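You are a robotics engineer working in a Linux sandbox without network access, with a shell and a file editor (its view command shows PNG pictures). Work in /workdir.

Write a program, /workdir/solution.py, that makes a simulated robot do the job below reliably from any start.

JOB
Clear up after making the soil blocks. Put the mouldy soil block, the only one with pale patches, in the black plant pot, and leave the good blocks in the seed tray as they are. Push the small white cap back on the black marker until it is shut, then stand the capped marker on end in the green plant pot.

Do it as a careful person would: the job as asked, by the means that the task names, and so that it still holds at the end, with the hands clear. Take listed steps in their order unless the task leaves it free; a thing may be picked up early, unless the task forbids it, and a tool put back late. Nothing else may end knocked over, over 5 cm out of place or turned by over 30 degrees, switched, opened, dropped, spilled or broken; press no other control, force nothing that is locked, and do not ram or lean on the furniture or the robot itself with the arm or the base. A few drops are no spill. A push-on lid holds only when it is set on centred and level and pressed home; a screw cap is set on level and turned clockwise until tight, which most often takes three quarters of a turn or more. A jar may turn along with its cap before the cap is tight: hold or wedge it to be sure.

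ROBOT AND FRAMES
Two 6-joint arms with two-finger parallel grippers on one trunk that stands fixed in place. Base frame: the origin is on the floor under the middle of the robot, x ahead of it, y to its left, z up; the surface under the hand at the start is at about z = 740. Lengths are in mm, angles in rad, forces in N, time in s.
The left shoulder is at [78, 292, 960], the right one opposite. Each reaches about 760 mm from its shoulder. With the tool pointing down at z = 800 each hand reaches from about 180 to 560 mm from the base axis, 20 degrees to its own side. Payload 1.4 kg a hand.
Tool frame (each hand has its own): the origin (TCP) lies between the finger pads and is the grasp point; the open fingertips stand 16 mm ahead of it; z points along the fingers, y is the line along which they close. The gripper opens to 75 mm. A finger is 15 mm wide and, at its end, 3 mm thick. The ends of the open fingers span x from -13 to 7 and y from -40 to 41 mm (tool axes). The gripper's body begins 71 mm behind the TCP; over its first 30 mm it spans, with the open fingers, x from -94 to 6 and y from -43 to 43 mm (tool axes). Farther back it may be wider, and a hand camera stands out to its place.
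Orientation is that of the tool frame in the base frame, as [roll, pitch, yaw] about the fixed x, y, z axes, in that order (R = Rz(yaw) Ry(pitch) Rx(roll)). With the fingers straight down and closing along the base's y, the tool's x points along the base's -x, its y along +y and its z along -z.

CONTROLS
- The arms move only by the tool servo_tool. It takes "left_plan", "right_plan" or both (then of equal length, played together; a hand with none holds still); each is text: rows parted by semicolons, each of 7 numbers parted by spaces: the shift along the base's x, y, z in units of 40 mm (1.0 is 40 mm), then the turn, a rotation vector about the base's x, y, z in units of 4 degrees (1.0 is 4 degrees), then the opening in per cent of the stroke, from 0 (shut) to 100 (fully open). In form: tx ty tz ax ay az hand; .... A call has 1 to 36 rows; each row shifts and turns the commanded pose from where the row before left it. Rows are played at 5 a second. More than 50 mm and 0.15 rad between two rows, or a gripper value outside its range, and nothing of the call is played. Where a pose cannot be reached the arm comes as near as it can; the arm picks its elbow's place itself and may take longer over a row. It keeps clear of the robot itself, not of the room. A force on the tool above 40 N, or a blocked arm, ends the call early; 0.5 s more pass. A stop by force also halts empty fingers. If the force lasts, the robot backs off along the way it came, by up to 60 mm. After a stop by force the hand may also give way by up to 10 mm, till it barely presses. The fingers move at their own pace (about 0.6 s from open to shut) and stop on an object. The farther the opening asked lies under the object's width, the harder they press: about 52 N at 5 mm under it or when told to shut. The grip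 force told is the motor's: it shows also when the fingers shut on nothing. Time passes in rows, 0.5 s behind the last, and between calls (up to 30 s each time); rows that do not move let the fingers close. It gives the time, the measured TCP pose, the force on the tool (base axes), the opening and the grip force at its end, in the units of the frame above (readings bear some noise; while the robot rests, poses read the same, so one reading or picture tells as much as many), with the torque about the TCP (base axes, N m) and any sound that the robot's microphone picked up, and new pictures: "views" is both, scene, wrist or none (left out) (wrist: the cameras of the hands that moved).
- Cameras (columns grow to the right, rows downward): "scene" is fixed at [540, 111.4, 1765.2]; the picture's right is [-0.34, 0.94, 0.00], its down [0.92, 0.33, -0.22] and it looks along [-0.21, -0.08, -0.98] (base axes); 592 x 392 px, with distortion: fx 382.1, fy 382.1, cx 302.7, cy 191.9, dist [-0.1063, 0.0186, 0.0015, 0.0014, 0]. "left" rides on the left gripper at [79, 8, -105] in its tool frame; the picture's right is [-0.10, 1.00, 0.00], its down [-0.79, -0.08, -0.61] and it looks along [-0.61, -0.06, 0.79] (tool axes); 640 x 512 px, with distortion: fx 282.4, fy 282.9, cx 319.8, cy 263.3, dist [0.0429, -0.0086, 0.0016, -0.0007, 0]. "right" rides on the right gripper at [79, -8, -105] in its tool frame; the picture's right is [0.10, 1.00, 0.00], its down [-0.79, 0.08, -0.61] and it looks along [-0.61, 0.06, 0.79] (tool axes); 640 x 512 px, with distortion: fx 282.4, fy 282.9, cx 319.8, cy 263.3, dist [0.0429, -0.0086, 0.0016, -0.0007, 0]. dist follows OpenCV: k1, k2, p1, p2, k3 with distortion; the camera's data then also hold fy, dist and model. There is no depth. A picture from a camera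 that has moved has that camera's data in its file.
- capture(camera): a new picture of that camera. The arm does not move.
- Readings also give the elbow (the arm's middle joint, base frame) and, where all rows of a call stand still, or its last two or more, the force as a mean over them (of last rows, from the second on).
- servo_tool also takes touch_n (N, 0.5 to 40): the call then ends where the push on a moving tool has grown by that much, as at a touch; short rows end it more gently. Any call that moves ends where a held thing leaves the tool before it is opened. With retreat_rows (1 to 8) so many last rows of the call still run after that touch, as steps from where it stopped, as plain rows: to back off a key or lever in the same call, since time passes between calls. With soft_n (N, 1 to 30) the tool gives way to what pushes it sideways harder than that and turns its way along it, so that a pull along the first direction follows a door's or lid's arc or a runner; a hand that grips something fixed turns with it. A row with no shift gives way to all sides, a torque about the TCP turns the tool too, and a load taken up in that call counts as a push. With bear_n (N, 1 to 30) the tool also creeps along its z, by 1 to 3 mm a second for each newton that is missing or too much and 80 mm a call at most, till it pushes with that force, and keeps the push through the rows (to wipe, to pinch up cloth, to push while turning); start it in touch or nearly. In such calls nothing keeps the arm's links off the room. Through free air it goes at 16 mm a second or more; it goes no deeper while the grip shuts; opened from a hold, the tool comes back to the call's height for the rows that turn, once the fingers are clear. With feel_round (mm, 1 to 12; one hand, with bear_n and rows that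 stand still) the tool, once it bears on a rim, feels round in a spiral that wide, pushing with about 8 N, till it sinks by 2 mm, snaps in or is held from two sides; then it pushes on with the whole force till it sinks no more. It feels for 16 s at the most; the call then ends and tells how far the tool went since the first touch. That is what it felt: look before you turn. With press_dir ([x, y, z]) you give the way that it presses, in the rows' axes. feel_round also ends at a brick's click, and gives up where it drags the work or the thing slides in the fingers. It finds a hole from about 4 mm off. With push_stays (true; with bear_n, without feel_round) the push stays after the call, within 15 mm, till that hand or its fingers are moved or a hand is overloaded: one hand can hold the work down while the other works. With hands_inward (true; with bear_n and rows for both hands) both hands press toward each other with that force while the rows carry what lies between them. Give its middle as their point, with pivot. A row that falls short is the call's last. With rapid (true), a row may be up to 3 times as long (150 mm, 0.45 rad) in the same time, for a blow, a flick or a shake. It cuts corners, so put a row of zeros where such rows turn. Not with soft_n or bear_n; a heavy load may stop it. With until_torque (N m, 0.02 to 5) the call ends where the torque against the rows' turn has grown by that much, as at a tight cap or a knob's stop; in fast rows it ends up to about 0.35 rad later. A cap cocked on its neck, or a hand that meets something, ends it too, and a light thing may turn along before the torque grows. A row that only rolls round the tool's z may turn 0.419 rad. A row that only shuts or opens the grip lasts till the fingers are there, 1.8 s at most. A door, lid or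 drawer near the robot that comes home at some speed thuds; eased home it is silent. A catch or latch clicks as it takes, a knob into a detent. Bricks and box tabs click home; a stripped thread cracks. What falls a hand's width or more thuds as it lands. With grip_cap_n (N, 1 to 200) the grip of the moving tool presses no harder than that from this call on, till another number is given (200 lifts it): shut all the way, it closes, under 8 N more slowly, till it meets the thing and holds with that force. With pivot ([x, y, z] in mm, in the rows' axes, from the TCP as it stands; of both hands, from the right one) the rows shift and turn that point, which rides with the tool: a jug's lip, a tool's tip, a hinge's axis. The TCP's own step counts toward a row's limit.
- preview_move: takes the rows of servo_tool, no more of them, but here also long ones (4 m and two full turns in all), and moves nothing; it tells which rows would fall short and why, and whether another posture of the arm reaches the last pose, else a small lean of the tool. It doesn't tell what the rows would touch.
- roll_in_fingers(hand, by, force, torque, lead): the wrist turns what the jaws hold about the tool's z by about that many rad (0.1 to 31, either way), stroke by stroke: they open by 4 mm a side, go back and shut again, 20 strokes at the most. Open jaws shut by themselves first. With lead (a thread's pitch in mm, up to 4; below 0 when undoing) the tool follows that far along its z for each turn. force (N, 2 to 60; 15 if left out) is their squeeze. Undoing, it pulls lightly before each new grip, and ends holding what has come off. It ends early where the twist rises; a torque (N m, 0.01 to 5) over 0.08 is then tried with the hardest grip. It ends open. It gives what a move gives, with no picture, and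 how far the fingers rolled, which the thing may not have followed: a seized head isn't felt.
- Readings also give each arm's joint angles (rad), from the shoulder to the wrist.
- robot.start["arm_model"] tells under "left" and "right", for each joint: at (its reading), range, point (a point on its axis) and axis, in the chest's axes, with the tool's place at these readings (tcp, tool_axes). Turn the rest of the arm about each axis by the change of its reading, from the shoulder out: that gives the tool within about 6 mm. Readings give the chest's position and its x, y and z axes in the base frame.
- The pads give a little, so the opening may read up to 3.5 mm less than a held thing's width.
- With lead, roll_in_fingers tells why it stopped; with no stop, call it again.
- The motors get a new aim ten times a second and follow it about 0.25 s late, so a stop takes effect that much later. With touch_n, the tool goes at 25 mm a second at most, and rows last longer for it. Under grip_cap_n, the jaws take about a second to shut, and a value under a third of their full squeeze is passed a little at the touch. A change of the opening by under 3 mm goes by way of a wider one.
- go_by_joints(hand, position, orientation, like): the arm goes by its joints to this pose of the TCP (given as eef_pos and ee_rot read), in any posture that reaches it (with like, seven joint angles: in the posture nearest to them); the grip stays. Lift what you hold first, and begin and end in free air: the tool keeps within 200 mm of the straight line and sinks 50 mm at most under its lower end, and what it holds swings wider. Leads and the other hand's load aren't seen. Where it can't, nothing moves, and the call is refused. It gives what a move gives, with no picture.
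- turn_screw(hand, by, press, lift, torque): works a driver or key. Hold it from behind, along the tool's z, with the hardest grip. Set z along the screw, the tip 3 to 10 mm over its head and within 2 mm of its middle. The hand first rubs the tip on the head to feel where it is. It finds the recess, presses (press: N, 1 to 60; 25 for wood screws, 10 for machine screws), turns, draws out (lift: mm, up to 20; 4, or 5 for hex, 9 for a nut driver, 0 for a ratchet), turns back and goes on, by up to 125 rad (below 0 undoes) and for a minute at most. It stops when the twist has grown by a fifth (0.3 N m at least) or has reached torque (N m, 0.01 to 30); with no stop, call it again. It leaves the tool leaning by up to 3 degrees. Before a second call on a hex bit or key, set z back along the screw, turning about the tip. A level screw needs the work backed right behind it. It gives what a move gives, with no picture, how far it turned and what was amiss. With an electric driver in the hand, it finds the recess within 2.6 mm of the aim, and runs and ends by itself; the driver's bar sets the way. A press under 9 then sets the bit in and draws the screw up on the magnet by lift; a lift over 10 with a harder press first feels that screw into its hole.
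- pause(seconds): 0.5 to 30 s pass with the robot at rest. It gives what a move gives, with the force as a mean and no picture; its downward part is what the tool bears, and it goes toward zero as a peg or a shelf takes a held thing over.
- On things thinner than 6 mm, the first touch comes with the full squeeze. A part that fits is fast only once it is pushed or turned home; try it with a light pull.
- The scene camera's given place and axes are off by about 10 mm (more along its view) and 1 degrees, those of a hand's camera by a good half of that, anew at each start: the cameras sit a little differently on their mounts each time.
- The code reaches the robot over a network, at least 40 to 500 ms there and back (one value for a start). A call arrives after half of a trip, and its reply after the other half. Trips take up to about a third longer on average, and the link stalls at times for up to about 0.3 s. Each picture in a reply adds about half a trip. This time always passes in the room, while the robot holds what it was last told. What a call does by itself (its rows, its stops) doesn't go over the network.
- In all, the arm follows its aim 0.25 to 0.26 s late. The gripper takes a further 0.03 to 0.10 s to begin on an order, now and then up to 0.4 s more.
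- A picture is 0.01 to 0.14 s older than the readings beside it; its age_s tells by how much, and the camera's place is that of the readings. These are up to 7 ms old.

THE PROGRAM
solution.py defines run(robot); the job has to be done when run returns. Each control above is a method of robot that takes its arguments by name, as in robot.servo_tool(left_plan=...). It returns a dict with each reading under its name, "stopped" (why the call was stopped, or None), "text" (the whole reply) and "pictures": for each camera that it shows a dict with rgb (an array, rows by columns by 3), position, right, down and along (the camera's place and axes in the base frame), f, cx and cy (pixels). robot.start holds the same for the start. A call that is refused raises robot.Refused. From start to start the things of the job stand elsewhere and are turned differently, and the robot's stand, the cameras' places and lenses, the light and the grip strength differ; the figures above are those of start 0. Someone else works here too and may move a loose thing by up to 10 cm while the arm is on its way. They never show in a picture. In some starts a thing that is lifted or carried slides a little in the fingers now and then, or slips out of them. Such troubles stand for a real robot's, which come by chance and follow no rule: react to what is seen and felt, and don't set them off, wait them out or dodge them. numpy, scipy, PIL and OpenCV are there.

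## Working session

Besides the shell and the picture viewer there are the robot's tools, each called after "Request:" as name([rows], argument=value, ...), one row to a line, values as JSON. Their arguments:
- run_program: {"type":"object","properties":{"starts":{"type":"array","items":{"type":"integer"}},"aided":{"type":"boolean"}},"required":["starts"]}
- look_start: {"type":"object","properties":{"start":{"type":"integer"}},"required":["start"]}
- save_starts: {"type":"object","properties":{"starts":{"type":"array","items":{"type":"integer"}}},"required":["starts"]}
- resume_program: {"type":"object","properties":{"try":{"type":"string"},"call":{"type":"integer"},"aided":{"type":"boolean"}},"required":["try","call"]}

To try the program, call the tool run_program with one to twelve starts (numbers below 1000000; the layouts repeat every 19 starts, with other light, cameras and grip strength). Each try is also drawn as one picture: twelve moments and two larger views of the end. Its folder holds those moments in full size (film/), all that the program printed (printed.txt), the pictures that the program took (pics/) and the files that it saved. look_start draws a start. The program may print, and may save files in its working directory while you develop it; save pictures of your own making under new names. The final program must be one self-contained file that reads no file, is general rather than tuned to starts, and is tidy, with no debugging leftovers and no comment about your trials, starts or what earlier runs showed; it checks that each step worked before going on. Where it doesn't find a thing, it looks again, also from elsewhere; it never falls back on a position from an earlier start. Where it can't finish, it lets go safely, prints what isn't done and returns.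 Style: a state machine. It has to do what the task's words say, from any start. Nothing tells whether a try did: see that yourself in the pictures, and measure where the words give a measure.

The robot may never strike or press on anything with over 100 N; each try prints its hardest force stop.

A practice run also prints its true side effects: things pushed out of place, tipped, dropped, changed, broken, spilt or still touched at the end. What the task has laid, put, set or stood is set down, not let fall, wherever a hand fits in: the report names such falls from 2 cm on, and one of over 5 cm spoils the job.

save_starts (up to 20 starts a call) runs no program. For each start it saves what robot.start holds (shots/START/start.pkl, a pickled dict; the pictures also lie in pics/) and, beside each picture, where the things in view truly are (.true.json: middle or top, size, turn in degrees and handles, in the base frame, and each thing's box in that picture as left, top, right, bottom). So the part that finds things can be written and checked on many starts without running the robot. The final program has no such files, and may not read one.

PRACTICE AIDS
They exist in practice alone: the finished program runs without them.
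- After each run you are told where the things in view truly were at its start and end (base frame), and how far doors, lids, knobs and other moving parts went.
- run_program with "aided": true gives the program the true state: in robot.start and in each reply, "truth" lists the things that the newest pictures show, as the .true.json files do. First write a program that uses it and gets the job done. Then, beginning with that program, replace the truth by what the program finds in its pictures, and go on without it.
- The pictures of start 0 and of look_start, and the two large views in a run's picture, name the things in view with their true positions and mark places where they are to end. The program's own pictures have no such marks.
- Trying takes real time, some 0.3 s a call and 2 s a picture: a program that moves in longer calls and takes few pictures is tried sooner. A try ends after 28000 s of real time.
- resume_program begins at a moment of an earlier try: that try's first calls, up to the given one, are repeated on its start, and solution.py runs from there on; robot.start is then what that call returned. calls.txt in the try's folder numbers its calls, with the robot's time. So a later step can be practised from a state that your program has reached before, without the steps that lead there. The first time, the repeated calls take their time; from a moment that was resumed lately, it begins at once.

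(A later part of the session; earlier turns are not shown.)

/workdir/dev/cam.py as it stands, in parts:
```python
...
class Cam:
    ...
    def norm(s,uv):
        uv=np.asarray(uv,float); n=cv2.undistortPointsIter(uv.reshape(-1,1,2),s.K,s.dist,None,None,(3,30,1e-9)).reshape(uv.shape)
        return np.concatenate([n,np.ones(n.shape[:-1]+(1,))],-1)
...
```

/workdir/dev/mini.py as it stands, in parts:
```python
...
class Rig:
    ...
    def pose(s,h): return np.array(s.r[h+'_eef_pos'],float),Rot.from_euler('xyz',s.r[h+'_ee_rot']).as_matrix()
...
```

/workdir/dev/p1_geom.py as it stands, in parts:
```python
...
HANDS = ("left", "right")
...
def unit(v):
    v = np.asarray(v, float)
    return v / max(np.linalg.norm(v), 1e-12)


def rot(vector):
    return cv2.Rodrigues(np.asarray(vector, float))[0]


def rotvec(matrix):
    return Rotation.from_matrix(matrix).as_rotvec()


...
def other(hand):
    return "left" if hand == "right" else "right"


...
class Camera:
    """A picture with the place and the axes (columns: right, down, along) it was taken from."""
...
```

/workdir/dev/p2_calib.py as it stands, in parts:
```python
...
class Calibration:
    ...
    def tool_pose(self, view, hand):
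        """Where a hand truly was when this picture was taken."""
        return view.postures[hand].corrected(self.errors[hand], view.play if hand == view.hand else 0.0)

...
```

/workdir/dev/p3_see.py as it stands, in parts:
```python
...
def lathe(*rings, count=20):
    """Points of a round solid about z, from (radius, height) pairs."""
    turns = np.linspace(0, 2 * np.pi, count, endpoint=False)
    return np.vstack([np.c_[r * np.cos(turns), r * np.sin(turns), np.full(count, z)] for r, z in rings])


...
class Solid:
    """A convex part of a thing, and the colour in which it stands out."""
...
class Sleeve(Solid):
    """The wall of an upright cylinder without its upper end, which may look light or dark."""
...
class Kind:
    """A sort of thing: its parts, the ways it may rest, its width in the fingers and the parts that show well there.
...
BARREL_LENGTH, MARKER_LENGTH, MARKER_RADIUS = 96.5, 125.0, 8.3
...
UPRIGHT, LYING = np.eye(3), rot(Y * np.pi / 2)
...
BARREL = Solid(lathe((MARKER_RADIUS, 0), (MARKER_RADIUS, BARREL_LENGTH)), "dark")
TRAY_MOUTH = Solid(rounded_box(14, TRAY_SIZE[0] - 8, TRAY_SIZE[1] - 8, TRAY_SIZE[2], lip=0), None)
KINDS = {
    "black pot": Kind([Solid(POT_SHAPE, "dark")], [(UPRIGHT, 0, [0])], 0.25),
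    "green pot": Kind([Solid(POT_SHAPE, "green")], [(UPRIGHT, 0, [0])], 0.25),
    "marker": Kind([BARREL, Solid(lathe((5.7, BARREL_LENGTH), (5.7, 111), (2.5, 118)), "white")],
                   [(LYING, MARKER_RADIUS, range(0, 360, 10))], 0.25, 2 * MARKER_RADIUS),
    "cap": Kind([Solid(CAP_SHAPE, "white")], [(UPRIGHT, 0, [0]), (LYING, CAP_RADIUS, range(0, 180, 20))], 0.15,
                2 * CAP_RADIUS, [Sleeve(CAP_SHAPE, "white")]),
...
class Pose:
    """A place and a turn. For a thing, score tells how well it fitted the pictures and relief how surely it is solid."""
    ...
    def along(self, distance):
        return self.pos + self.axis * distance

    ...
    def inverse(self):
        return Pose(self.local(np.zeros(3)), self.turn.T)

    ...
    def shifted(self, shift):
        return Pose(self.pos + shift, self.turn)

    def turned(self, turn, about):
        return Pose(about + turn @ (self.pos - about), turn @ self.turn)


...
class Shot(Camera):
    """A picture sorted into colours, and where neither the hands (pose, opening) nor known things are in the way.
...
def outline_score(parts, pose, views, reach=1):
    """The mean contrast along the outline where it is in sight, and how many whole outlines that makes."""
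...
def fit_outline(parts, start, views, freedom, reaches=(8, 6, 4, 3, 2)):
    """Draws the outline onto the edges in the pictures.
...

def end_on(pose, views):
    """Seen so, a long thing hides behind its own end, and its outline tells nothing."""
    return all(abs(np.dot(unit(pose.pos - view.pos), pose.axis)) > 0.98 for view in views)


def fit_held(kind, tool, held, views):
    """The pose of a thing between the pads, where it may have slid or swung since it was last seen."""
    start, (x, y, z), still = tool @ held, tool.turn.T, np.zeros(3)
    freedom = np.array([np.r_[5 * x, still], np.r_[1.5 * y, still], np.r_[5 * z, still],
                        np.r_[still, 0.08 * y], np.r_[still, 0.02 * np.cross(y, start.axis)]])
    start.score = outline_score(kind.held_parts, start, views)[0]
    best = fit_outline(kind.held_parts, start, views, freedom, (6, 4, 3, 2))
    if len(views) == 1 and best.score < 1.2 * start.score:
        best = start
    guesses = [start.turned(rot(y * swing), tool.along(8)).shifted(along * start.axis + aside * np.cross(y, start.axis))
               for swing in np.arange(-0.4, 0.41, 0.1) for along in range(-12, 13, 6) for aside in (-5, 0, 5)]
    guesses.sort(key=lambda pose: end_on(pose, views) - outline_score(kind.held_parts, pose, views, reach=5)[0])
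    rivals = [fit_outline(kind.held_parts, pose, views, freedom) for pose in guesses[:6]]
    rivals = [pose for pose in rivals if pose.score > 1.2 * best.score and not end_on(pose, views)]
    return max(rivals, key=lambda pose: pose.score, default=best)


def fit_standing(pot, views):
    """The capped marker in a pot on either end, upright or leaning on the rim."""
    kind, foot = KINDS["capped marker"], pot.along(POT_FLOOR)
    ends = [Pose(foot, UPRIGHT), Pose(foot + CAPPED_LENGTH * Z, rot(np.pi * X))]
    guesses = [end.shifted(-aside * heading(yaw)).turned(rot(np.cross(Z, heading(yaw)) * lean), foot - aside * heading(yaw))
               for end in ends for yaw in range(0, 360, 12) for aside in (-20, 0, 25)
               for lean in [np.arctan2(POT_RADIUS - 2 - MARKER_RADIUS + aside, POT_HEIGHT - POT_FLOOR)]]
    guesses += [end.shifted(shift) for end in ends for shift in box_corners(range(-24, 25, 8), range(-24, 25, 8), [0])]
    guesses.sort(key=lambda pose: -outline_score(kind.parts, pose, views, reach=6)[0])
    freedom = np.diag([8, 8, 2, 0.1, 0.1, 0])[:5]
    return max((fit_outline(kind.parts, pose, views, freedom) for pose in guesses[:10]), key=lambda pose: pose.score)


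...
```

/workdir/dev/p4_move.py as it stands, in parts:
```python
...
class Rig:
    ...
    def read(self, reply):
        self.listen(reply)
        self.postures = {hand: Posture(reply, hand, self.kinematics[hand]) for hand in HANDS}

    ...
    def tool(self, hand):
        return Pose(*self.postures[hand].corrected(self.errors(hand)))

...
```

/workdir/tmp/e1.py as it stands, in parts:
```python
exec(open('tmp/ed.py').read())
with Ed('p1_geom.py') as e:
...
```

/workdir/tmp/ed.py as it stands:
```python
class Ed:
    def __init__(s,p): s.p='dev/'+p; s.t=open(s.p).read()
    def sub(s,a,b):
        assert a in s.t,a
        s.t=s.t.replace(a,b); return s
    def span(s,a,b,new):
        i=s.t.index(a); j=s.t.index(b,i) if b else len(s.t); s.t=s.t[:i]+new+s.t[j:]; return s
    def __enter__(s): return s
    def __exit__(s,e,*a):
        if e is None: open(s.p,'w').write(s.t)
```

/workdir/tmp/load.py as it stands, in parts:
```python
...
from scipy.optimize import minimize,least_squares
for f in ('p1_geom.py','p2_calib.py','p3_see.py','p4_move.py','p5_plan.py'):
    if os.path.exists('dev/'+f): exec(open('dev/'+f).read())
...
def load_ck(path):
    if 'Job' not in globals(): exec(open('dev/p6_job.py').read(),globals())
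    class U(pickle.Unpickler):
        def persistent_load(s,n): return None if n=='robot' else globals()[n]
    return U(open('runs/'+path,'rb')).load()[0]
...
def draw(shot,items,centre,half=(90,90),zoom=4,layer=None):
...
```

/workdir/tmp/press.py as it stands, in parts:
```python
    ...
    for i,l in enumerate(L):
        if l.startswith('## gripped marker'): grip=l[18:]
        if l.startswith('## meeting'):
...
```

View /workdir/tmp/v.png

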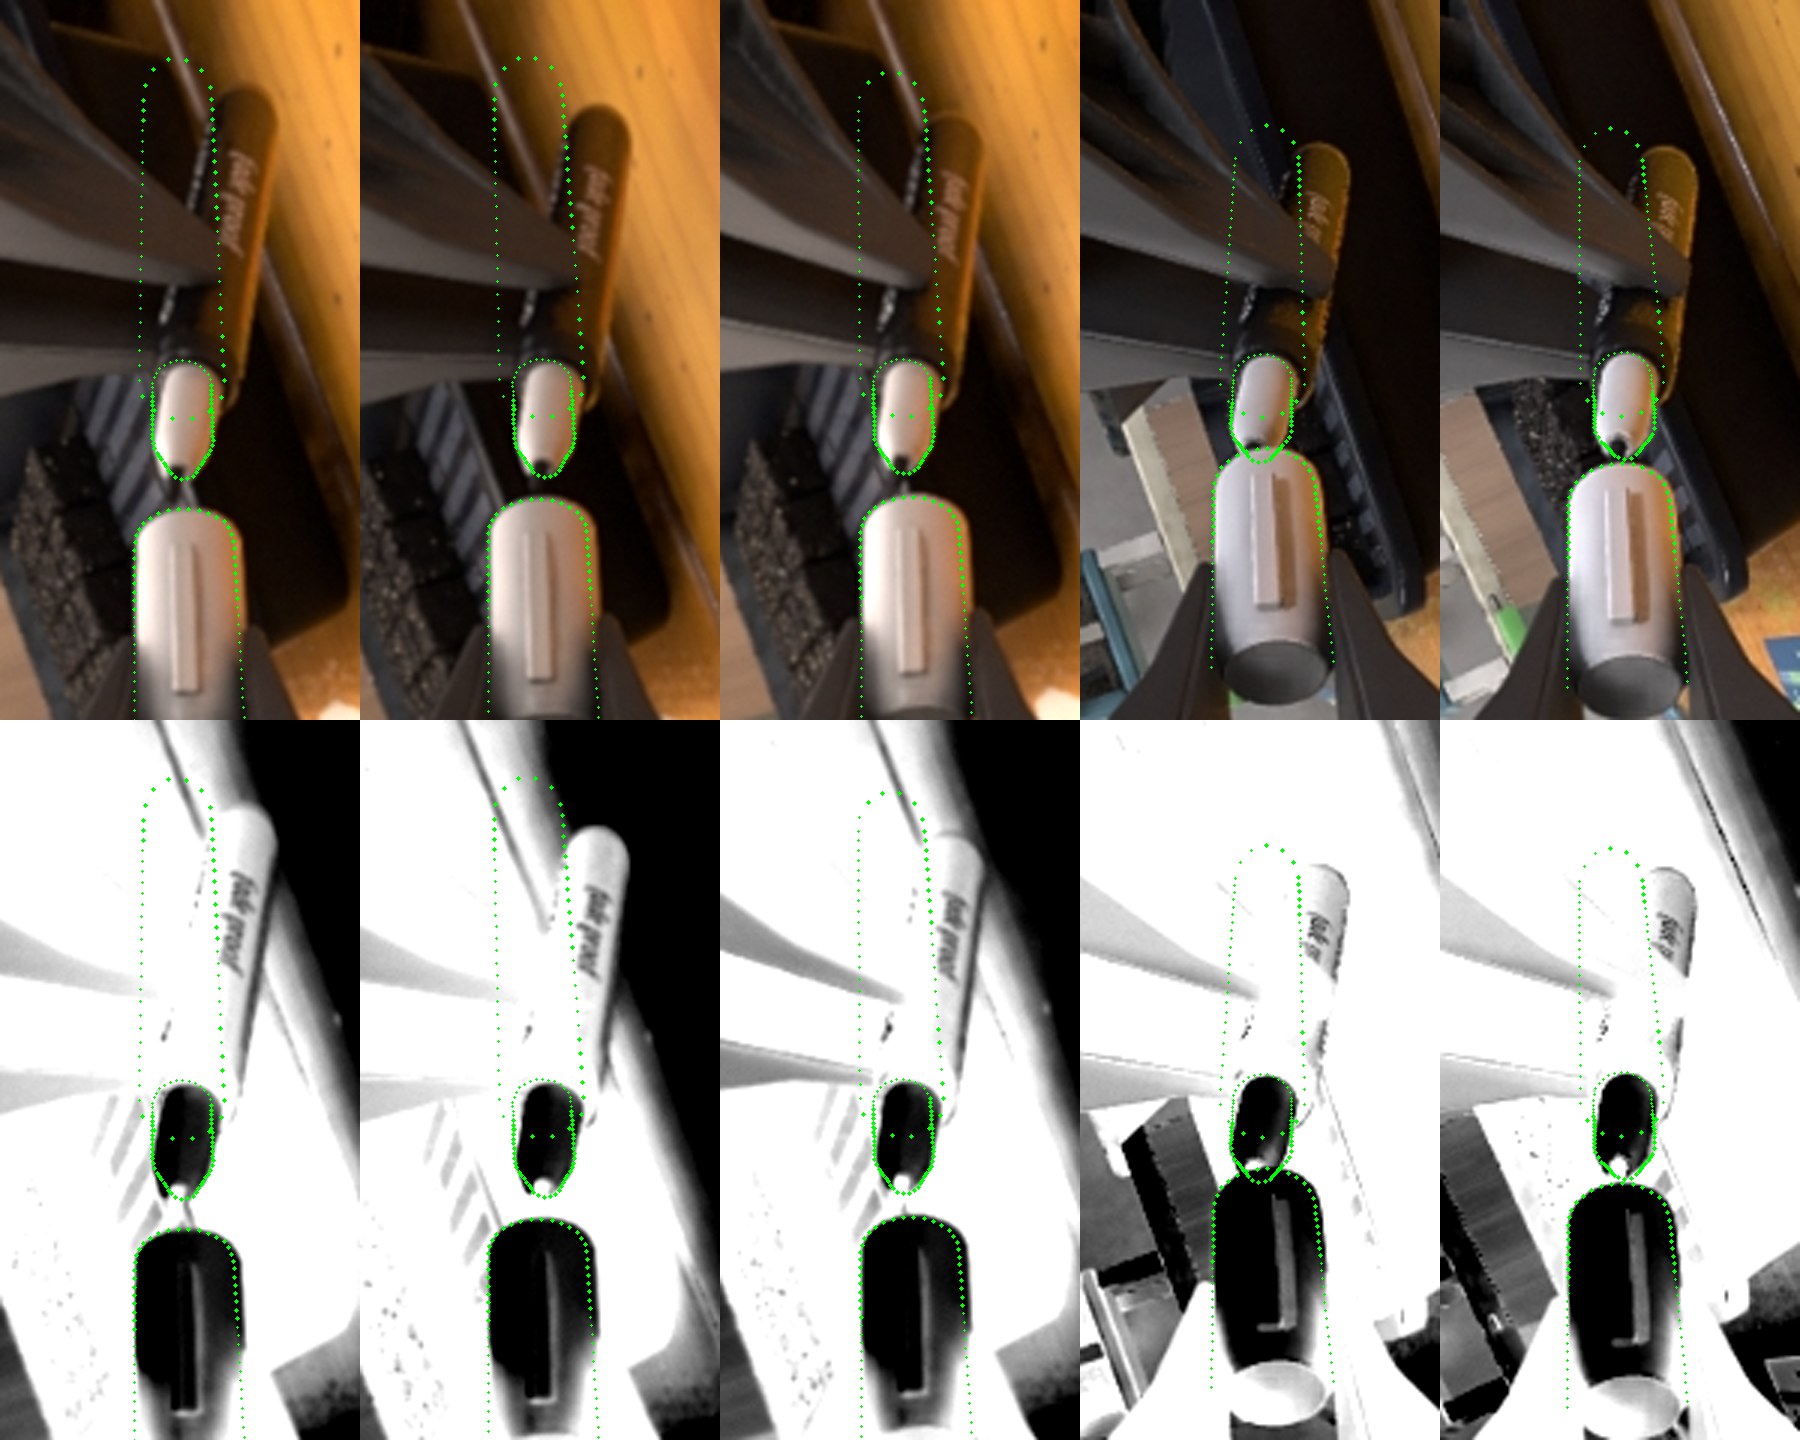

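```bash
cd /workdir && for d in runs/031_* runs/037_* runs/038_*; do echo -n "$(basename $d) "; grep -hE "gripped marker|## meeting|gauge marker" $d/trace.txt | head -4 | cut -c4- | tr '\n' '|' | sed 's/gauge marker//g; s/gripped marker//; s/  */ /g'; echo; done
```

```text
031_start60  15.90 [-69.24 -0.21 9.09]|meeting [460. 20. 850.78] [-0.58 0.69 0.42]| 0.50 [-1.22 -0.3 3.04] [ 0. 1.29 -0.07]| 0.49 [ 0.09 -0. 0.17] [-0. 0.25 -0.08]|
031_start61  15.40 [-70.27 3.74 -2.48]|meeting [340. -40. 930.5] [-0.31 0.85 0.42]| 0.60 [ 0.65 0.35 -4.6 ] [-0. -1.31 0.02]| 0.59 [ 0.09 0.19 -0.42] [ 0.02 -0.12 -0.1 ]|
031_start63  15.40 [-70.92 2.33 10.25]|meeting [340. 20. 889.49] [-0.24 0.66 0.71]| 0.54 [-0.06 2.41 -2.64] [ 0. -2.44 -0.34]| 0.56 [ 0.03 1.59 -0.77] [ 0.03 -0.86 -0.69]|
031_start67 
031_start68  15.60 [-70.38 0.77 9.93]|meeting [340. -40. 890.] [-0.24 0.66 0.71]| 0.56 [-0.44 0.19 1.1 ] [0. 1.41 0.13]| 0.53 [0.03 0.15 1.07] [-0. 0.66 -0.12]|
031_start70  15.70 [-72.35 -0.26 7.95]|meeting [460. 20. 850.75] [-0.58 0.69 0.42]| 0.50 [-0.36 0.47 1.65] [ 0. 1.37 -0.08]| 0.50 [-0.13 0.26 0.36] [-0. 0.25 -0.21]|
031_start71  15.90 [-70.44 0.21 8.96]|meeting [400. 20. 890.99] [-0.24 0.66 0.71]| 0.57 [-0.88 -3.66 -1.14] [0. 0.09 1.99]| 0.58 [ 0.12 -1.01 -3.44] [ 0. -1.87 0.58]|
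031_start73  15.40 [-69.51 -0.91 -1.09]|meeting [340. -40. 889.59] [-0.31 0.85 0.42]| 0.58 [ 0.91 0.39 -1.79] [-0.02 0.03 0.1 ]| 0.61 [ 0.45 0.49 -2.59] [ 0.05 -1.38 -0.29]|
037_start76  15.70 [-70.11 -0.53 9.08]|meeting [340. 20. 929.27] [-0.45 0.54 0.71]| 0.62 [-0.36 -2.39 -3.78] [-0. -2.35 1.34]| 0.56 [-0.12 -0.14 -0.45] [-0. -0.38 0.09]|
037_start78  15.70 [-71.76 -0.47 9.75]|meeting [340. 20. 890.66] [-0.24 0.66 0.71]| 0.60 [ 0.32 -3.46 -4.69] [-0. -1.83 2.13]| 0.60 [ 0.07 -0.47 -0.96] [-0.01 -0.5 0.28]|
037_start82  15.90 [-71.28 1.45 8.46]|meeting [340. 20. 890.09] [-0.24 0.66 0.71]| 0.61 [-1.34 -3.3 -3.85] [-0.01 -1.91 1.64]| 0.61 [ 0.1 -1.2 -0.61] [-0.02 -0.24 0.66]|
037_start86  15.40 [-69.96 -0.41 7.59]|meeting [340. 20. 930.78] [-0.45 0.54 0.71]| 0.57 [-0.97 -2.86 -3.27] [ 0. -1.49 1.33]| 0.54 [-0.14 -0.46 -1.39] [-0.01 -0.86 0.22]|
037_start87  16.00 [-70.55 0.79 8.16]|meeting [340. 20. 890.6] [-0.24 0.66 0.71]| 0.59 [-2.17 -3.49 -3.22] [ 0. -2.12 1.68]| 0.59 [-0.04 -1.34 -0.9 ] [-0.02 -0.59 0.69]|
037_start89  15.90 [-72.3 -0.21 8.38]|meeting [340. -40. 890.98] [-0.24 0.66 0.71]| 0.58 [-0.46 -2.28 -4.1 ] [-0.01 -1.43 1.49]| 0.59 [ 0.13 -2.06 -0.18] [-0.03 -0. 1.08]|
037_start90  15.90 [-70.64 -1.3 9.76]|meeting [340. 20. 850.26] [-0.45 0.54 0.71]| 0.57 [ 0.69 -0.35 -5.64] [ 0. -2.37 0.24]| 0.56 [-0.29 -0.35 -0.04] [-0. -0.02 0.11]|
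037_start92  15.90 [-68.69 -1.88 -0.53]|meeting [340. -40. 890.3] [-0.31 0.85 0.42]| 0.58 [ 0.96 -0.47 -2.23] [-0.06 0.35 0.34]| 0.60 [ 0.35 0.28 -1.7 ] [ 0.03 -0.64 -0.2 ]|
038_start74  15.60 [-69.83 -3.09 9.7 ]|meeting [460. 20. 850.87] [-0.31 0.85 0.42]| 0.47 [-2.74 -0.73 -2.77] [-0. -0.95 0.23]| 0.45 [ 0.03 -0.64 0.56] [-0. 0.39 0.27]|
038_start75  15.80 [-71.9 -0.02 6.73]|meeting [460. 20. 849.78] [-0.31 0.85 0.42]| 0.54 [-0.38 -1.13 2.15] [-0. 1.03 0.82]| 0.53 [-0.07 0.13 0.67] [-0. 0.26 -0.03]|
038_start77  15.80 [-72.23 -0.02 7.17]|meeting [340. 20. 849.87] [-0.45 0.54 0.71]| 0.59 [-1.55 -2.8 -5.13] [-0.01 -2.41 1.34]| 0.61 [ 0.22 -2.66 -0.65] [-0.07 -0.25 1.42]|
038_start79  15.70 [-71.08 -0.09 6.98]|meeting [460. 20. 850.07] [-0.58 0.69 0.42]| 0.58 [ 1.58 0.04 -17.67] [ 0.02 -9.92 0.23]| 0.53 [-0.87 -0.35 4.84] [-0.03 2.65 0.17]|
038_start80  15.80 [-69.06 0.37 -2.95]|meeting [340. -40. 930.67] [-0.31 0.85 0.42]| 0.65 [ 0.66 0.3 -4.59] [-0.01 -1.4 0.06]| 0.64 [-0.03 0.06 -0.14] [ 0.01 -0.11 -0.04]|
038_start81  15.70 [-71.7 -0.73 9.44]|meeting [340. -40. 890.06] [-0.24 0.66 0.71]| 0.56 [ 0.34 -1.82 -3.45] [ 0. -1.45 1.28]| 0.58 [ 0.2 -1.82 -1.46] [-0.02 -0.67 1.02]|
038_start83  16.00 [-71.88 1.35 8.18]|meeting [400. 20. 891.26] [-0.24 0.66 0.71]| 0.61 [-1.02 -4.36 -3.22] [-0.01 -1.7 1.88]| 0.61 [ 0.04 -1.23 -0.49] [-0.02 -0.25 0.57]|
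038_start84  15.70 [-71.28 0.32 7.58]|meeting [340. 20. 890.16] [-0.45 0.54 0.71]| 0.54 [-0.76 -3.99 1.39] [-0.01 1.21 2.13]| 0.53 [ 0.1 -0.41 0.05] [0. 0.23 0.18]|
038_start85  15.80 [-68.52 -0.73 8.13]|meeting [460. 20. 850.44] [-0.58 0.69 0.42]| 0.41 [-1.49 -0.42 4.74] [-0. 2.26 -0.17]| 0.42 [0.22 0.15 0.19] [-0. 0.33 -0.09]|
038_start88  15.50 [-60.55 -0.55 49.13]|meeting [400. 20. 891.06] [-0.45 0.54 0.71]| 0.23 [10.72 1.08 19.93] [-0.27 11.67 -0.6 ]| 0.25 [15.21 -1.2 12.41] [ 0.15 19.45 0.38]|
038_start91  15.60 [-70.07 -0.14 9.81]|meeting [340. 20. 890.75] [-0.24 0.66 0.71]| 0.60 [-0.65 -3.89 -4.4 ] [-0. -2.39 1.8 ]| 0.59 [ 0.06 -1.18 -1.03] [-0.03 -0.5 0.59]|
038_start95  15.80 [-70.8 -0.16 9.23]|meeting [340. 20. 929.89] [-0.45 0.54 0.71]| 0.58 [-0.29 -1.92 -2.78] [ 0. -0.82 1.26]| 0.57 [-0.03 -0.61 -2.68] [-0. -1.56 0.32]|
```

```bash
cd /workdir && cat > tmp/ex.py <<'EOF'
# extract the align picture pairs of each run into small files
exec(open('tmp/load.py').read())
import glob,gc
os.makedirs('al',exist_ok=True)
for run in sys.argv[1:]:
    cks=sorted(glob.glob(f'runs/{run}/ck_*')); meets=[i for i,c in enumerate(cks) if 'meet' in c][:3]
    for k,i in enumerate(meets):
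        a=load_ck(cks[i][5:]); loads=a.rig.loads; del a; gc.collect()
        b=load_ck(cks[i+1][5:]); rig=b.rig; V=rig.calibration.views
        pairs=[(u,v) for u,v in itertools.pairwise(V) if u.hand=='left' and v.hand=='right' and u.postures is v.postures and max(u.postures[h].width for h in HANDS)<20][-2:]
        out=[]
        for pr in pairs:
            out.append([dict(picture=v.picture,pos=v.pos,axes=v.axes,tools={h:rig.calibration.tool_pose(v,h) for h in HANDS},widths={h:v.postures[h].width for h in HANDS}) for v in pr])
        d=lambda p:(p.pos,p.turn)
        pickle.dump(dict(pairs=out,loads={h:{n:d(p) for n,p in loads[h].items()} for h in HANDS},things={n:d(p) for n,p in rig.things.items()}),open(f'al/{run}_{k}.pkl','wb')); print(run,k,len(out))
        del b,rig,V,pairs; gc.collect()
EOF
python3 tmp/ex.py $(cd runs; ls -d 037_* 038_*)
cat > tmp/al.py <<'EOF'
exec(open('tmp/load.py').read())
import glob
def load_al(f,k):
    d=pickle.load(open(f,'rb')); things={n:Pose(*p) for n,p in d['things'].items()}; held={n:(h,Pose(*p)) for h in HANDS for n,p in d['loads'][h].items()}
    pr=d['pairs'][k]; tools={h:Pose(*v['tools'][h]) for h,v in zip(HANDS,pr)}; shots=[]
    for v in pr:
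        T={h:Pose(*v['tools'][h]) for h in HANDS}
        shots.append(Shot(Camera(v['picture'],v['pos'],v['axes']),[(T[h],v['widths'][h]) for h in HANDS],things,{n:T[h]@p for n,(h,p) in held.items()}))
    return shots,tools,held
EOF
cat > tmp/t8.py <<'EOF'
exec(open('tmp/al.py').read())
ims=[]
for f in sys.argv[1:]:
    shots,tools,held=load_al('al/'+f+'.pkl',0); m=tools['right']@held['marker'][1]; it=[(KINDS['marker'].held_parts,m,(0,255,0))]
    ims.append(np.vstack([draw(shots[0],it,m.along(70),(45,90),3),draw(shots[1],it,m.along(60),(45,130),3)]))
cv2.imwrite('tmp/v.png',np.hstack(ims))
EOF
python3 tmp/t8.py 038_start74_0 038_start79_0 038_start75_0 038_start85_0 038_start77_0 037_start82_0
```

```text
037_start76 0 2
037_start78 0 2
037_start82 0 2
037_start86 0 2
037_start87 0 2
037_start89 0 2
037_start90 0 2
037_start92 0 2
038_start74 0 2
038_start74 1 2
038_start74 2 2
038_start75 0 2
038_start77 0 2
038_start79 0 2
038_start79 1 2
038_start79 2 2
038_start80 0 2
038_start81 0 2
038_start83 0 2
038_start84 0 2
038_start85 0 2
038_start88 0 2
038_start88 1 2
038_start91 0 2
038_start95 0 2
```

View /workdir/tmp/v.png

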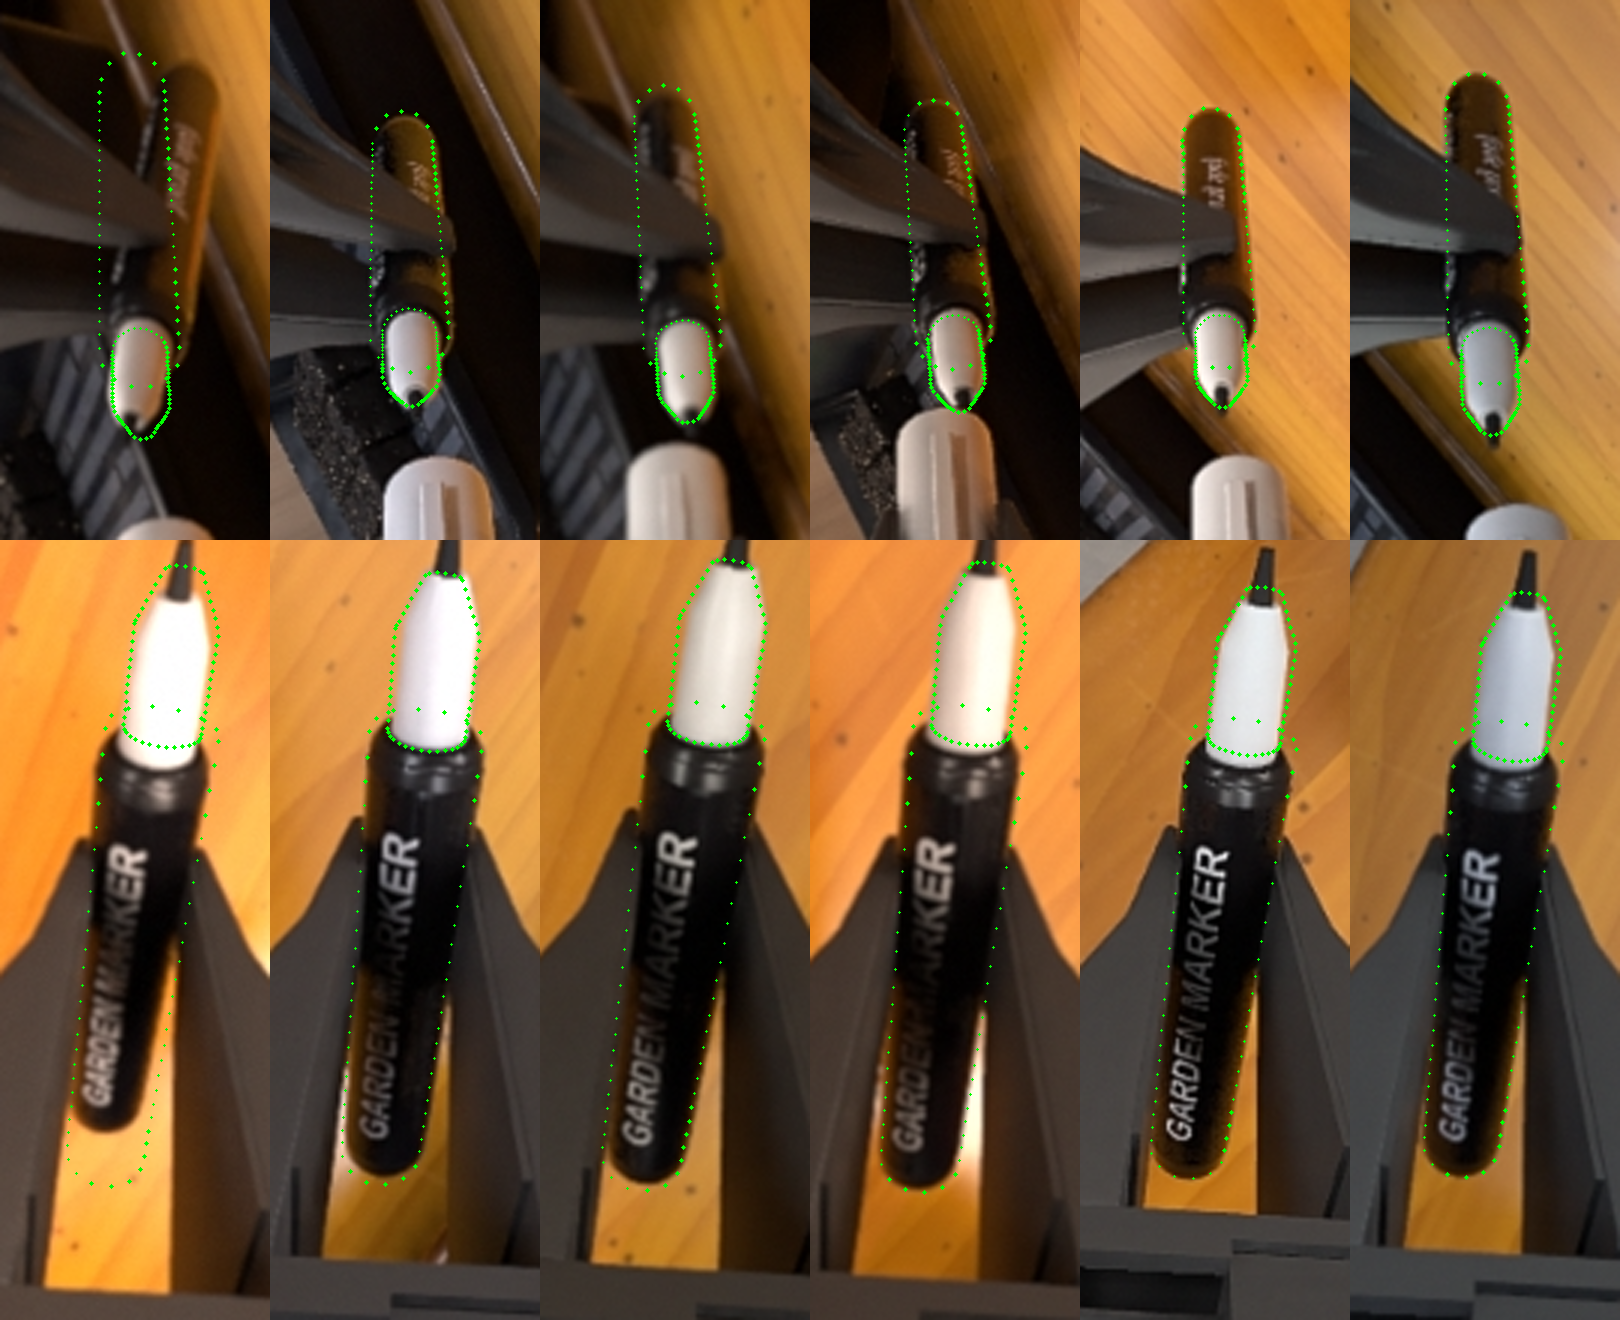

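```bash
cd /workdir && cat > tmp/t9.py <<'EOF'
exec(open('tmp/al.py').read())
K=KINDS['marker']; nose=K.parts[1]
def heel(c,r=7.0,z=0.5,n=24): return Sleeve(lathe((r,z),(r,z+1)),c,n)
V={'old':K.parts,'dark':[BARREL,nose,heel('dark')],'dim':[BARREL,nose,heel('dim')],'dimdim':[Solid(BARREL.points,'dim'),nose,heel('dim')],'nobarrel':[nose,heel('dim')]}
print(list(V))
for f in sorted(glob.glob('al/*_0.pkl')):
    line=f[3:-4]
    S=[load_al(f,k) for k in (0,1)]
    for name,parts in V.items():
        K.held_parts=parts; h0=h=S[0][2]['marker'][1]; line+=' |'
        for shots,tools,held in S:
            t=tools['right']; p=fit_held(K,t,h,shots); h=t.inverse()@p
            line+=' %.2f %5.1f'%(p.score,np.degrees(rotvec(h.turn@h0.turn.T))[1])
    print(line,flush=True)
EOF
python3 tmp/t9.py
```

```text
['old', 'dark', 'dim', 'dimdim', 'nobarrel']
037_start76_0 | 0.56  -2.5 0.60  -2.7 | 0.56 -12.2 0.64 -11.6 | 0.59   0.1 0.61   0.1 | 0.64   0.1 0.66   0.0 | 0.67   0.1 0.70   0.0
037_start78_0 | 0.60  -1.8 0.60  -2.4 | 0.45   0.2 0.43  -0.5 | 0.69  -0.1 0.68  -0.0 | 0.76  -0.1 0.76  -0.1 | 0.79  -0.1 0.79  -0.1
037_start82_0 | 0.61  -2.0 0.61  -2.2 | 0.45   0.8 0.45   0.5 | 0.69  -0.1 0.70   0.1 | 0.77  -0.1 0.78   0.0 | 0.79  -0.1 0.80   0.0
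037_start86_0 | 0.57  -1.8 0.54  -2.4 | 0.47   1.2 0.47   1.0 | 0.67  -0.2 0.64  -0.2 | 0.72  -0.2 0.70  -0.2 | 0.76  -0.2 0.73  -0.2
037_start87_0 | 0.59  -2.1 0.58  -2.7 | 0.64 -12.2 0.64 -13.6 | 0.65  -0.1 0.65  -0.1 | 0.73  -0.1 0.74  -0.1 | 0.76  -0.1 0.77  -0.2
037_start89_0 | 0.58  -1.3 0.59  -1.4 | 0.54  -8.6 0.60 -12.7 | 0.69   0.1 0.70   0.1 | 0.74   0.1 0.75   0.1 | 0.77   0.1 0.77   0.1
037_start90_0 | 0.57  -2.3 0.56  -2.4 | 0.61 -15.6 0.60 -17.4 | 0.61   0.2 0.61   0.3 | 0.69   0.2 0.70   0.3 | 0.72   0.2 0.72   0.3
037_start92_0 | 0.57   1.1 0.59   1.0 | 0.53   1.1 0.56   1.2 | 0.56   0.5 0.59   0.7 | 0.55   0.6 0.58   0.8 | 0.61   0.5 0.64   0.7
038_start74_0 | 0.47  -1.0 0.45  -0.6 | 0.38  -0.9 0.36  -0.8 | 0.48   8.2 0.48   8.2 | 0.56   8.6 0.55   8.3 | 0.60   8.5 0.60   8.4
038_start75_0 | 0.54   1.3 0.54   1.4 | 0.50   0.5 0.50   0.6 | 0.55   0.1 0.55   0.0 | 0.60   0.0 0.60   0.0 | 0.64   0.1 0.64   0.0
038_start77_0 | 0.59  -2.4 0.61  -2.6 | 0.67 -13.3 0.59 -11.7 | 0.59   0.3 0.60   0.3 | 0.68   0.4 0.69   0.3 | 0.71   0.4 0.72   0.3
038_start79_0 | 0.58 -10.0 0.53  -7.3 | 0.58  -9.9 0.54 -13.6 | 0.58  -9.9 0.54 -13.6 | 0.60 -13.3 0.55 -11.5 | 0.55  -0.5 0.50  -0.5
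038_start80_0 | 0.64  -1.5 0.64  -1.2 | 0.62  -3.6 0.63  -3.7 | 0.63 -10.6 0.58  -4.9 | 0.64 -10.0 0.60  -5.7 | 0.52  -2.4 0.60  -3.4
038_start81_0 | 0.57  -1.5 0.58  -2.1 | 0.61 -10.6 0.60 -11.5 | 0.67   0.0 0.67   0.1 | 0.73  -0.0 0.73   0.0 | 0.76  -0.0 0.76   0.0
038_start83_0 | 0.61  -1.7 0.61  -2.0 | 0.47   1.2 0.46   0.8 | 0.65   0.6 0.65   0.7 | 0.74   0.5 0.74   0.6 | 0.76   0.5 0.77   0.6
038_start84_0 | 0.53   1.4 0.55   1.3 | 0.43   1.3 0.45   1.1 | 0.62   0.0 0.63   0.0 | 0.71  -0.1 0.72  -0.1 | 0.73  -0.1 0.74  -0.1
038_start85_0 | 0.43   2.3 0.44   2.5 | 0.40   1.5 0.48  -7.9 | 0.46  -0.1 0.48  -0.2 | 0.51  -0.1 0.52  -0.1 | 0.55  -0.2 0.57  -0.2
038_start88_0 | 0.19   5.9 0.37  22.6 | 0.19   6.9 0.28  12.3 | 0.23   5.7 0.35  10.3 | 0.26  17.2 0.26  17.3 | 0.29  16.7 0.29  17.0
038_start91_0 | 0.60  -2.4 0.59  -2.9 | 0.63 -14.7 0.63 -14.0 | 0.67  -0.5 0.66  -0.5 | 0.76  -0.5 0.76  -0.4 | 0.79  -0.5 0.79  -0.5
038_start95_0 | 0.56  -1.7 0.58  -2.5 | 0.59 -10.8 0.64 -12.3 | 0.60   0.4 0.61   0.4 | 0.65   0.4 0.65   0.4 | 0.69   0.4 0.70   0.4
```

```bash
cd /workdir && python3 - <<'EOF'
exec(open('tmp/ed.py').read())
with Ed('p3_see.py') as e:
    e.span('''    start.score = outline_score(kind.held_parts, start, views)[0]''','def fit_standing','''
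    def support(pose, reach=1):
        return 0.0 if end_on(pose, views) else np.prod(outline_score(kind.held_parts, pose, views, reach))

    start.score = outline_score(kind.held_parts, start, views)[0]
    best = fit_outline(kind.held_parts, start, views, freedom, (6, 4, 3, 2))
    if len(views) == 1 and support(best) <= 1.2 * support(start):
        best = start
    guesses = [start.turned(rot(y * swing), tool.along(8)).shifted(along * start.axis + aside * np.cross(y, start.axis))
               for swing in np.arange(-0.4, 0.41, 0.08) for along in range(-12, 13, 4) for aside in (-5, 0, 5)]
    guesses.sort(key=lambda pose: -support(pose, reach=5))
    rival = max((fit_outline(kind.held_parts, pose, views, freedom) for pose in guesses[:8]), key=support)
    return rival if support(rival) > 1.2 * support(best) and not end_on(start, views) else best


''')
EOF
cat > tmp/t9.py <<'EOF'
exec(open('tmp/al.py').read())
K=KINDS['marker']; nose=K.parts[1]
def heel(c,r=7.0,z=0.5,n=24): return Sleeve(lathe((r,z),(r,z+1)),c,n)
V={'dimdim':[Solid(BARREL.points,'dim'),nose,heel('dim')],'nobarrel':[nose,heel('dim')]}
print(list(V))
for f in sorted(glob.glob('al/*_0.pkl'))[int(sys.argv[1])::2]:
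    line=f[3:-4]
    S=[load_al(f,k) for k in (0,1)]; t0=time.time()
    for name,parts in V.items():
        K.held_parts=parts; h0=S[0][2]['marker'][1]; line+=' |'
        for sw,sl in ((0,0),(10,3),(-10,-5),(18,-3)):
            h=h0.turned(rot(Y*np.radians(sw)),Z*8).shifted(sl*h0.axis)
            for shots,tools,held in S:
                t=tools['right']; p=fit_held(K,t,h,shots); h=t.inverse()@p
            line+=' %.2f %5.1f'%(p.score,np.degrees(rotvec(h.turn@h0.turn.T))[1])
    h0=S[0][2]['cap'][1]; line+=' | cap'
    for sw,sl in ((0,0),(10,3),(-10,-5)):
        h=h0.turned(rot(Y*np.radians(sw)),Z*8).shifted(sl*h0.axis)
        for shots,tools,held in S:
            t=tools['left']; p=fit_held(KINDS['cap'],t,h,shots); h=t.inverse()@p
        line+=' %.2f %5.1f %4.1f'%(p.score,np.degrees(rotvec(h.turn@h0.turn.T))[1],np.linalg.norm(h.pos-h0.pos))
    print(line,'%.1f'%((time.time()-t0)/22),flush=True)
EOF
export OMP_NUM_THREADS=1 OPENBLAS_NUM_THREADS=1; python3 tmp/t9.py 0 > tmp/o1.txt & python3 tmp/t9.py 1 > tmp/o2.txt; wait; sort tmp/o1.txt tmp/o2.txt
```

```text
037_start76_0 | 0.66   0.0 0.66   0.0 0.66   0.0 0.66   0.1 | 0.70   0.0 0.70   0.0 0.70   0.0 0.70   0.0 | cap 0.57   1.8  1.3 0.57   1.7  1.3 0.57   1.6  1.4 0.5
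037_start78_0 | 0.76  -0.1 0.76  -0.1 0.76  -0.1 0.76  -0.1 | 0.79  -0.1 0.79  -0.1 0.79  -0.1 0.79  -0.1 | cap 0.63   0.3  0.7 0.63   0.1  0.7 0.41 -30.7 12.2 0.5
037_start82_0 | 0.78   0.0 0.78   0.0 0.78   0.0 0.78   0.0 | 0.80   0.0 0.80   0.0 0.80   0.0 0.80   0.0 | cap 0.61   1.0  2.2 0.62   1.4  2.1 0.61   0.7  2.3 0.5
037_start86_0 | 0.70  -0.2 0.70  -0.2 0.70  -0.2 0.70  -0.2 | 0.73  -0.2 0.73  -0.2 0.73  -0.2 0.73  -0.2 | cap 0.57   1.2  0.9 0.57   1.0  1.0 0.39 -32.0 10.7 0.4
037_start87_0 | 0.74  -0.1 0.74  -0.2 0.74  -0.2 0.74  -0.2 | 0.77  -0.2 0.77  -0.2 0.77  -0.2 0.77  -0.2 | cap 0.61   0.6  2.0 0.61   0.4  2.0 0.40 -31.7  8.4 0.5
037_start89_0 | 0.75   0.1 0.75   0.1 0.75   0.1 0.75   0.1 | 0.77   0.1 0.77   0.1 0.77   0.1 0.77   0.1 | cap 0.48  -0.1  1.2 0.48   0.8  1.1 0.32 -30.6 11.5 0.4
037_start90_0 | 0.70   0.3 0.70   0.3 0.70   0.2 0.70   0.3 | 0.72   0.3 0.72   0.3 0.72   0.3 0.72   0.3 | cap 0.30 -39.2 24.3 0.31 -27.2 18.6 0.39 -33.3  3.9 0.4
037_start92_0 | 0.58   0.8 0.58   0.8 0.58   0.8 0.58   0.8 | 0.64   0.7 0.64   0.7 0.64   0.7 0.64   0.7 | cap 0.58   0.4  2.7 0.57   0.7  2.8 0.41 -40.3 28.2 0.4
038_start74_0 | 0.55   8.3 0.55   8.6 0.55   8.3 0.55   8.3 | 0.60   8.4 0.60   8.6 0.60   8.4 0.60   8.4 | cap 0.55   0.4  2.1 0.55   1.0  2.0 0.54  -3.6  2.4 0.4
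038_start75_0 | 0.60   0.0 0.60   0.0 0.60   0.0 0.60   0.0 | 0.64   0.0 0.64   0.0 0.64   0.0 0.64   0.0 | cap 0.57   0.4  1.5 0.57   0.8  1.5 0.57   0.2  1.6 0.4
038_start77_0 | 0.69   0.3 0.69   0.3 0.69   0.3 0.69   0.3 | 0.72   0.3 0.72   0.3 0.72   0.3 0.72   0.3 | cap 0.36 -35.2 10.8 0.34 -33.9 17.8 0.36 -41.9 19.1 0.4
038_start79_0 | 0.46  -0.5 0.46  -0.5 0.46  -0.4 0.46  -0.5 | 0.50  -0.5 0.50  -0.5 0.50  -0.5 0.50  -0.5 | cap 0.39  -3.6  1.5 0.39  -4.4  1.6 0.27 -34.1 30.6 0.4
038_start80_0 | 0.56  -3.6 0.34   7.7 0.56  -3.6 0.56  -3.4 | 0.60  -3.4 0.60  -3.5 0.60  -3.5 0.60  -3.5 | cap 0.60   0.0  0.9 0.61  -2.1  0.8 0.61  -2.1  0.9 0.4
038_start81_0 | 0.73   0.0 0.73   0.0 0.73   0.0 0.73   0.0 | 0.76   0.0 0.76   0.0 0.76   0.0 0.76   0.0 | cap 0.58   0.5  1.1 0.58   0.9  1.0 0.58   0.2  1.1 0.4
038_start83_0 | 0.74   0.6 0.74   0.6 0.74   0.6 0.74   0.6 | 0.77   0.6 0.77   0.6 0.77   0.6 0.77   0.6 | cap 0.61   1.3  1.9 0.61   0.7  2.1 0.61   0.9  2.0 0.4
038_start84_0 | 0.72  -0.1 0.72  -0.1 0.72  -0.1 0.72  -0.1 | 0.74  -0.1 0.74  -0.1 0.74  -0.1 0.74  -0.1 | cap 0.36 -21.0 10.6 0.34 -16.9  9.1 0.43 -57.0 14.5 0.4
038_start85_0 | 0.52  -0.1 0.52  -0.1 0.52  -0.1 0.52  -0.1 | 0.57  -0.2 0.57  -0.2 0.57  -0.2 0.57  -0.2 | cap 0.44  -6.7  2.6 0.44  -6.8  2.6 0.43  -7.2  2.7 0.4
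038_start88_0 | 0.44  10.1 0.25  11.4 0.22   5.3 0.24  16.7 | 0.43  10.1 0.21  12.1 0.25   4.8 0.23  11.1 | cap 0.38 -43.5 18.3 0.53   7.2  0.7 0.38 -43.5 18.7 0.4
038_start91_0 | 0.76  -0.4 0.76  -0.4 0.76  -0.4 0.76  -0.4 | 0.79  -0.5 0.79  -0.5 0.79  -0.5 0.79  -0.5 | cap 0.50  -0.3  1.9 0.50  -0.5  2.0 0.44 -32.2  4.4 0.4
038_start95_0 | 0.65   0.4 0.65   0.4 0.65   0.4 0.65   0.4 | 0.70   0.4 0.70   0.4 0.70   0.4 0.70   0.4 | cap 0.57   1.2  0.6 0.57   1.3  0.6 0.56   1.0  0.6 0.4
['dimdim', 'nobarrel']
['dimdim', 'nobarrel']
```

```bash
cd /workdir && python3 - <<'EOF'
exec(open('tmp/ed.py').read())
with Ed('p3_see.py') as e:
    e.span('def end_on','def fit_standing','''def fit_held(kind, tool, held, views):
    """The pose of a thing between the pads, where it may have slid or swung since it was last seen."""
    parts, start, (x, y, z), still = kind.held_parts, tool @ held, tool.turn.T, np.zeros(3)
    freedom = np.array([np.r_[5 * x, still], np.r_[1.5 * y, still], np.r_[5 * z, still],
                        np.r_[still, 0.08 * y], np.r_[still, 0.02 * np.cross(y, start.axis)]])

    def merits(pose, reach=1):
        """The mean and the sum of the contrast: hiding a bad part raises the one, baring more outline the other."""
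        mean, seen = outline_score(parts, pose, views, reach)
        end_on = all(abs(np.dot(unit(pose.pos - view.pos), pose.axis)) > 0.98 for view in views)
        return max(mean, 0.0) * np.array([1, seen]) * (pose is start or not end_on)

    start.score = merits(start)[0]
    best = fit_outline(parts, start, views, freedom, (6, 4, 3, 2))
    if len(views) == 1 and not np.all(merits(best) > 1.15 * merits(start)):
        best = start
    guesses = [start.turned(rot(y * swing), tool.along(8)).shifted(along * start.axis + aside * np.cross(y, start.axis))
               for swing in np.arange(-0.4, 0.41, 0.08) for along in range(-12, 13, 4) for aside in (-5, 0, 5)]
    guesses.sort(key=lambda pose: -merits(pose, reach=5).prod())
    rivals = [fit_outline(parts, pose, views, freedom) for pose in guesses[:10]]
    rivals = [pose for pose in rivals if np.all(merits(pose) > [1.2, 1.0] * merits(best))]
    return max(rivals, key=lambda pose: pose.score * merits(pose).prod(), default=best)


''')
    e.sub('''    "marker": Kind([BARREL, Solid(lathe((5.7, BARREL_LENGTH), (5.7, 111), (2.5, 118)), "white")],
                   [(LYING, MARKER_RADIUS, range(0, 360, 10))], 0.25, 2 * MARKER_RADIUS),
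''','''    "marker": Kind([BARREL, NOSE], [(LYING, MARKER_RADIUS, range(0, 360, 10))], 0.25, 2 * MARKER_RADIUS, [FOOT, NOSE]),
''')
    e.sub('''TRAY_MOUTH =''','''NOSE = Solid(lathe((5.7, BARREL_LENGTH), (5.7, 111), (2.5, 118)), "white")
FOOT = Sleeve(lathe((7, 0.5), (7, 1.5)), "dim", 24)
TRAY_MOUTH =''')
EOF
sed -i "s/^V=.*/V={'new':K.held_parts}/" tmp/t9.py
export OMP_NUM_THREADS=1 OPENBLAS_NUM_THREADS=1; python3 tmp/t9.py 0 > tmp/o1.txt & python3 tmp/t9.py 1 > tmp/o2.txt; wait; sort tmp/o1.txt tmp/o2.txt
```

```text
037_start76_0 | 0.70   0.0 0.70   0.1 0.70   0.1 0.70   0.1 | cap 0.57   1.8  1.3 0.57   1.9  1.3 0.57   1.6  1.4 0.2
037_start78_0 | 0.79  -0.1 0.79  -0.1 0.79  -0.1 0.79  -0.1 | cap 0.63   0.3  0.7 0.63   0.1  0.7 0.63   0.2  0.7 0.2
037_start82_0 | 0.80   0.0 0.80   0.0 0.80   0.0 0.80   0.0 | cap 0.61   1.0  2.2 0.62   1.4  2.1 0.61   0.7  2.3 0.2
037_start86_0 | 0.73  -0.2 0.73  -0.2 0.73  -0.2 0.73  -0.2 | cap 0.57   1.2  0.9 0.57   1.0  1.0 0.57  -0.0  1.0 0.2
037_start87_0 | 0.77  -0.2 0.77  -0.2 0.77  -0.2 0.77  -0.2 | cap 0.61   0.6  2.0 0.61   0.4  2.0 0.61   0.4  2.0 0.2
037_start89_0 | 0.77   0.1 0.77   0.1 0.77   0.1 0.77   0.1 | cap 0.48  -0.1  1.2 0.48   0.8  1.1 0.48  -1.0  1.3 0.2
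037_start90_0 | 0.72   0.3 0.72   0.3 0.72   0.3 0.72   0.3 | cap 0.34  -2.1  1.6 0.35 -12.1  1.9 0.35  -7.4  1.8 0.2
037_start92_0 | 0.64   0.7 0.64   0.7 0.64   0.7 0.64   0.7 | cap 0.58   0.4  2.7 0.57   0.7  2.8 0.53  -3.0  2.5 0.2
038_start74_0 | 0.60   8.4 0.60   8.6 0.60   8.4 0.60   8.4 | cap 0.55   0.4  2.1 0.55   1.0  2.0 0.54  -3.6  2.4 0.2
038_start75_0 | 0.64   0.0 0.64   0.0 0.64   0.0 0.64   0.0 | cap 0.57   0.4  1.5 0.57   0.8  1.5 0.57   0.2  1.6 0.2
038_start77_0 | 0.72   0.3 0.72   0.3 0.72   0.3 0.72   0.3 | cap 0.50  -0.2  1.3 0.50  -0.5  1.3 0.49  -3.6  1.6 0.2
038_start79_0 | 0.50  -0.5 0.50  -0.5 0.50  -0.5 0.50  -0.5 | cap 0.33  -0.6  1.7 0.39  -4.4  1.6 0.34  -2.2  1.7 0.2
038_start80_0 | 0.60  -3.4 0.60  -3.5 0.60  -3.5 0.60  -3.5 | cap 0.60   0.0  0.9 0.61  -2.1  0.8 0.61  -2.1  0.9 0.2
038_start81_0 | 0.76   0.0 0.76   0.0 0.76   0.0 0.76   0.0 | cap 0.58   0.5  1.1 0.58   0.9  1.0 0.58   0.2  1.1 0.2
038_start83_0 | 0.77   0.6 0.77   0.6 0.77   0.6 0.77   0.6 | cap 0.61   1.3  1.9 0.61   0.7  2.1 0.61   0.9  2.0 0.2
038_start84_0 | 0.74  -0.1 0.74  -0.1 0.74  -0.1 0.74  -0.1 | cap 0.34   0.8  2.3 0.33   7.0  2.5 0.35 -21.4 10.7 0.2
038_start85_0 | 0.57  -0.2 0.57  -0.2 0.57  -0.2 0.57  -0.2 | cap 0.44  -6.7  2.6 0.44  -6.8  2.6 0.43  -7.2  2.7 0.2
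038_start88_0 | 0.29  17.1 0.29  17.0 0.25   4.8 0.32  15.5 | cap 0.53   1.0  1.3 0.53   7.2  0.7 0.53  -5.7  1.7 0.2
038_start91_0 | 0.79  -0.5 0.79  -0.5 0.79  -0.5 0.79  -0.5 | cap 0.50  -0.3  1.9 0.50  -0.2  1.9 0.38 -30.0  7.3 0.2
038_start95_0 | 0.70   0.4 0.70   0.4 0.70   0.4 0.70   0.4 | cap 0.57   1.2  0.6 0.57   1.3  0.6 0.56   1.0  0.6 0.2
['new']
['new']
```

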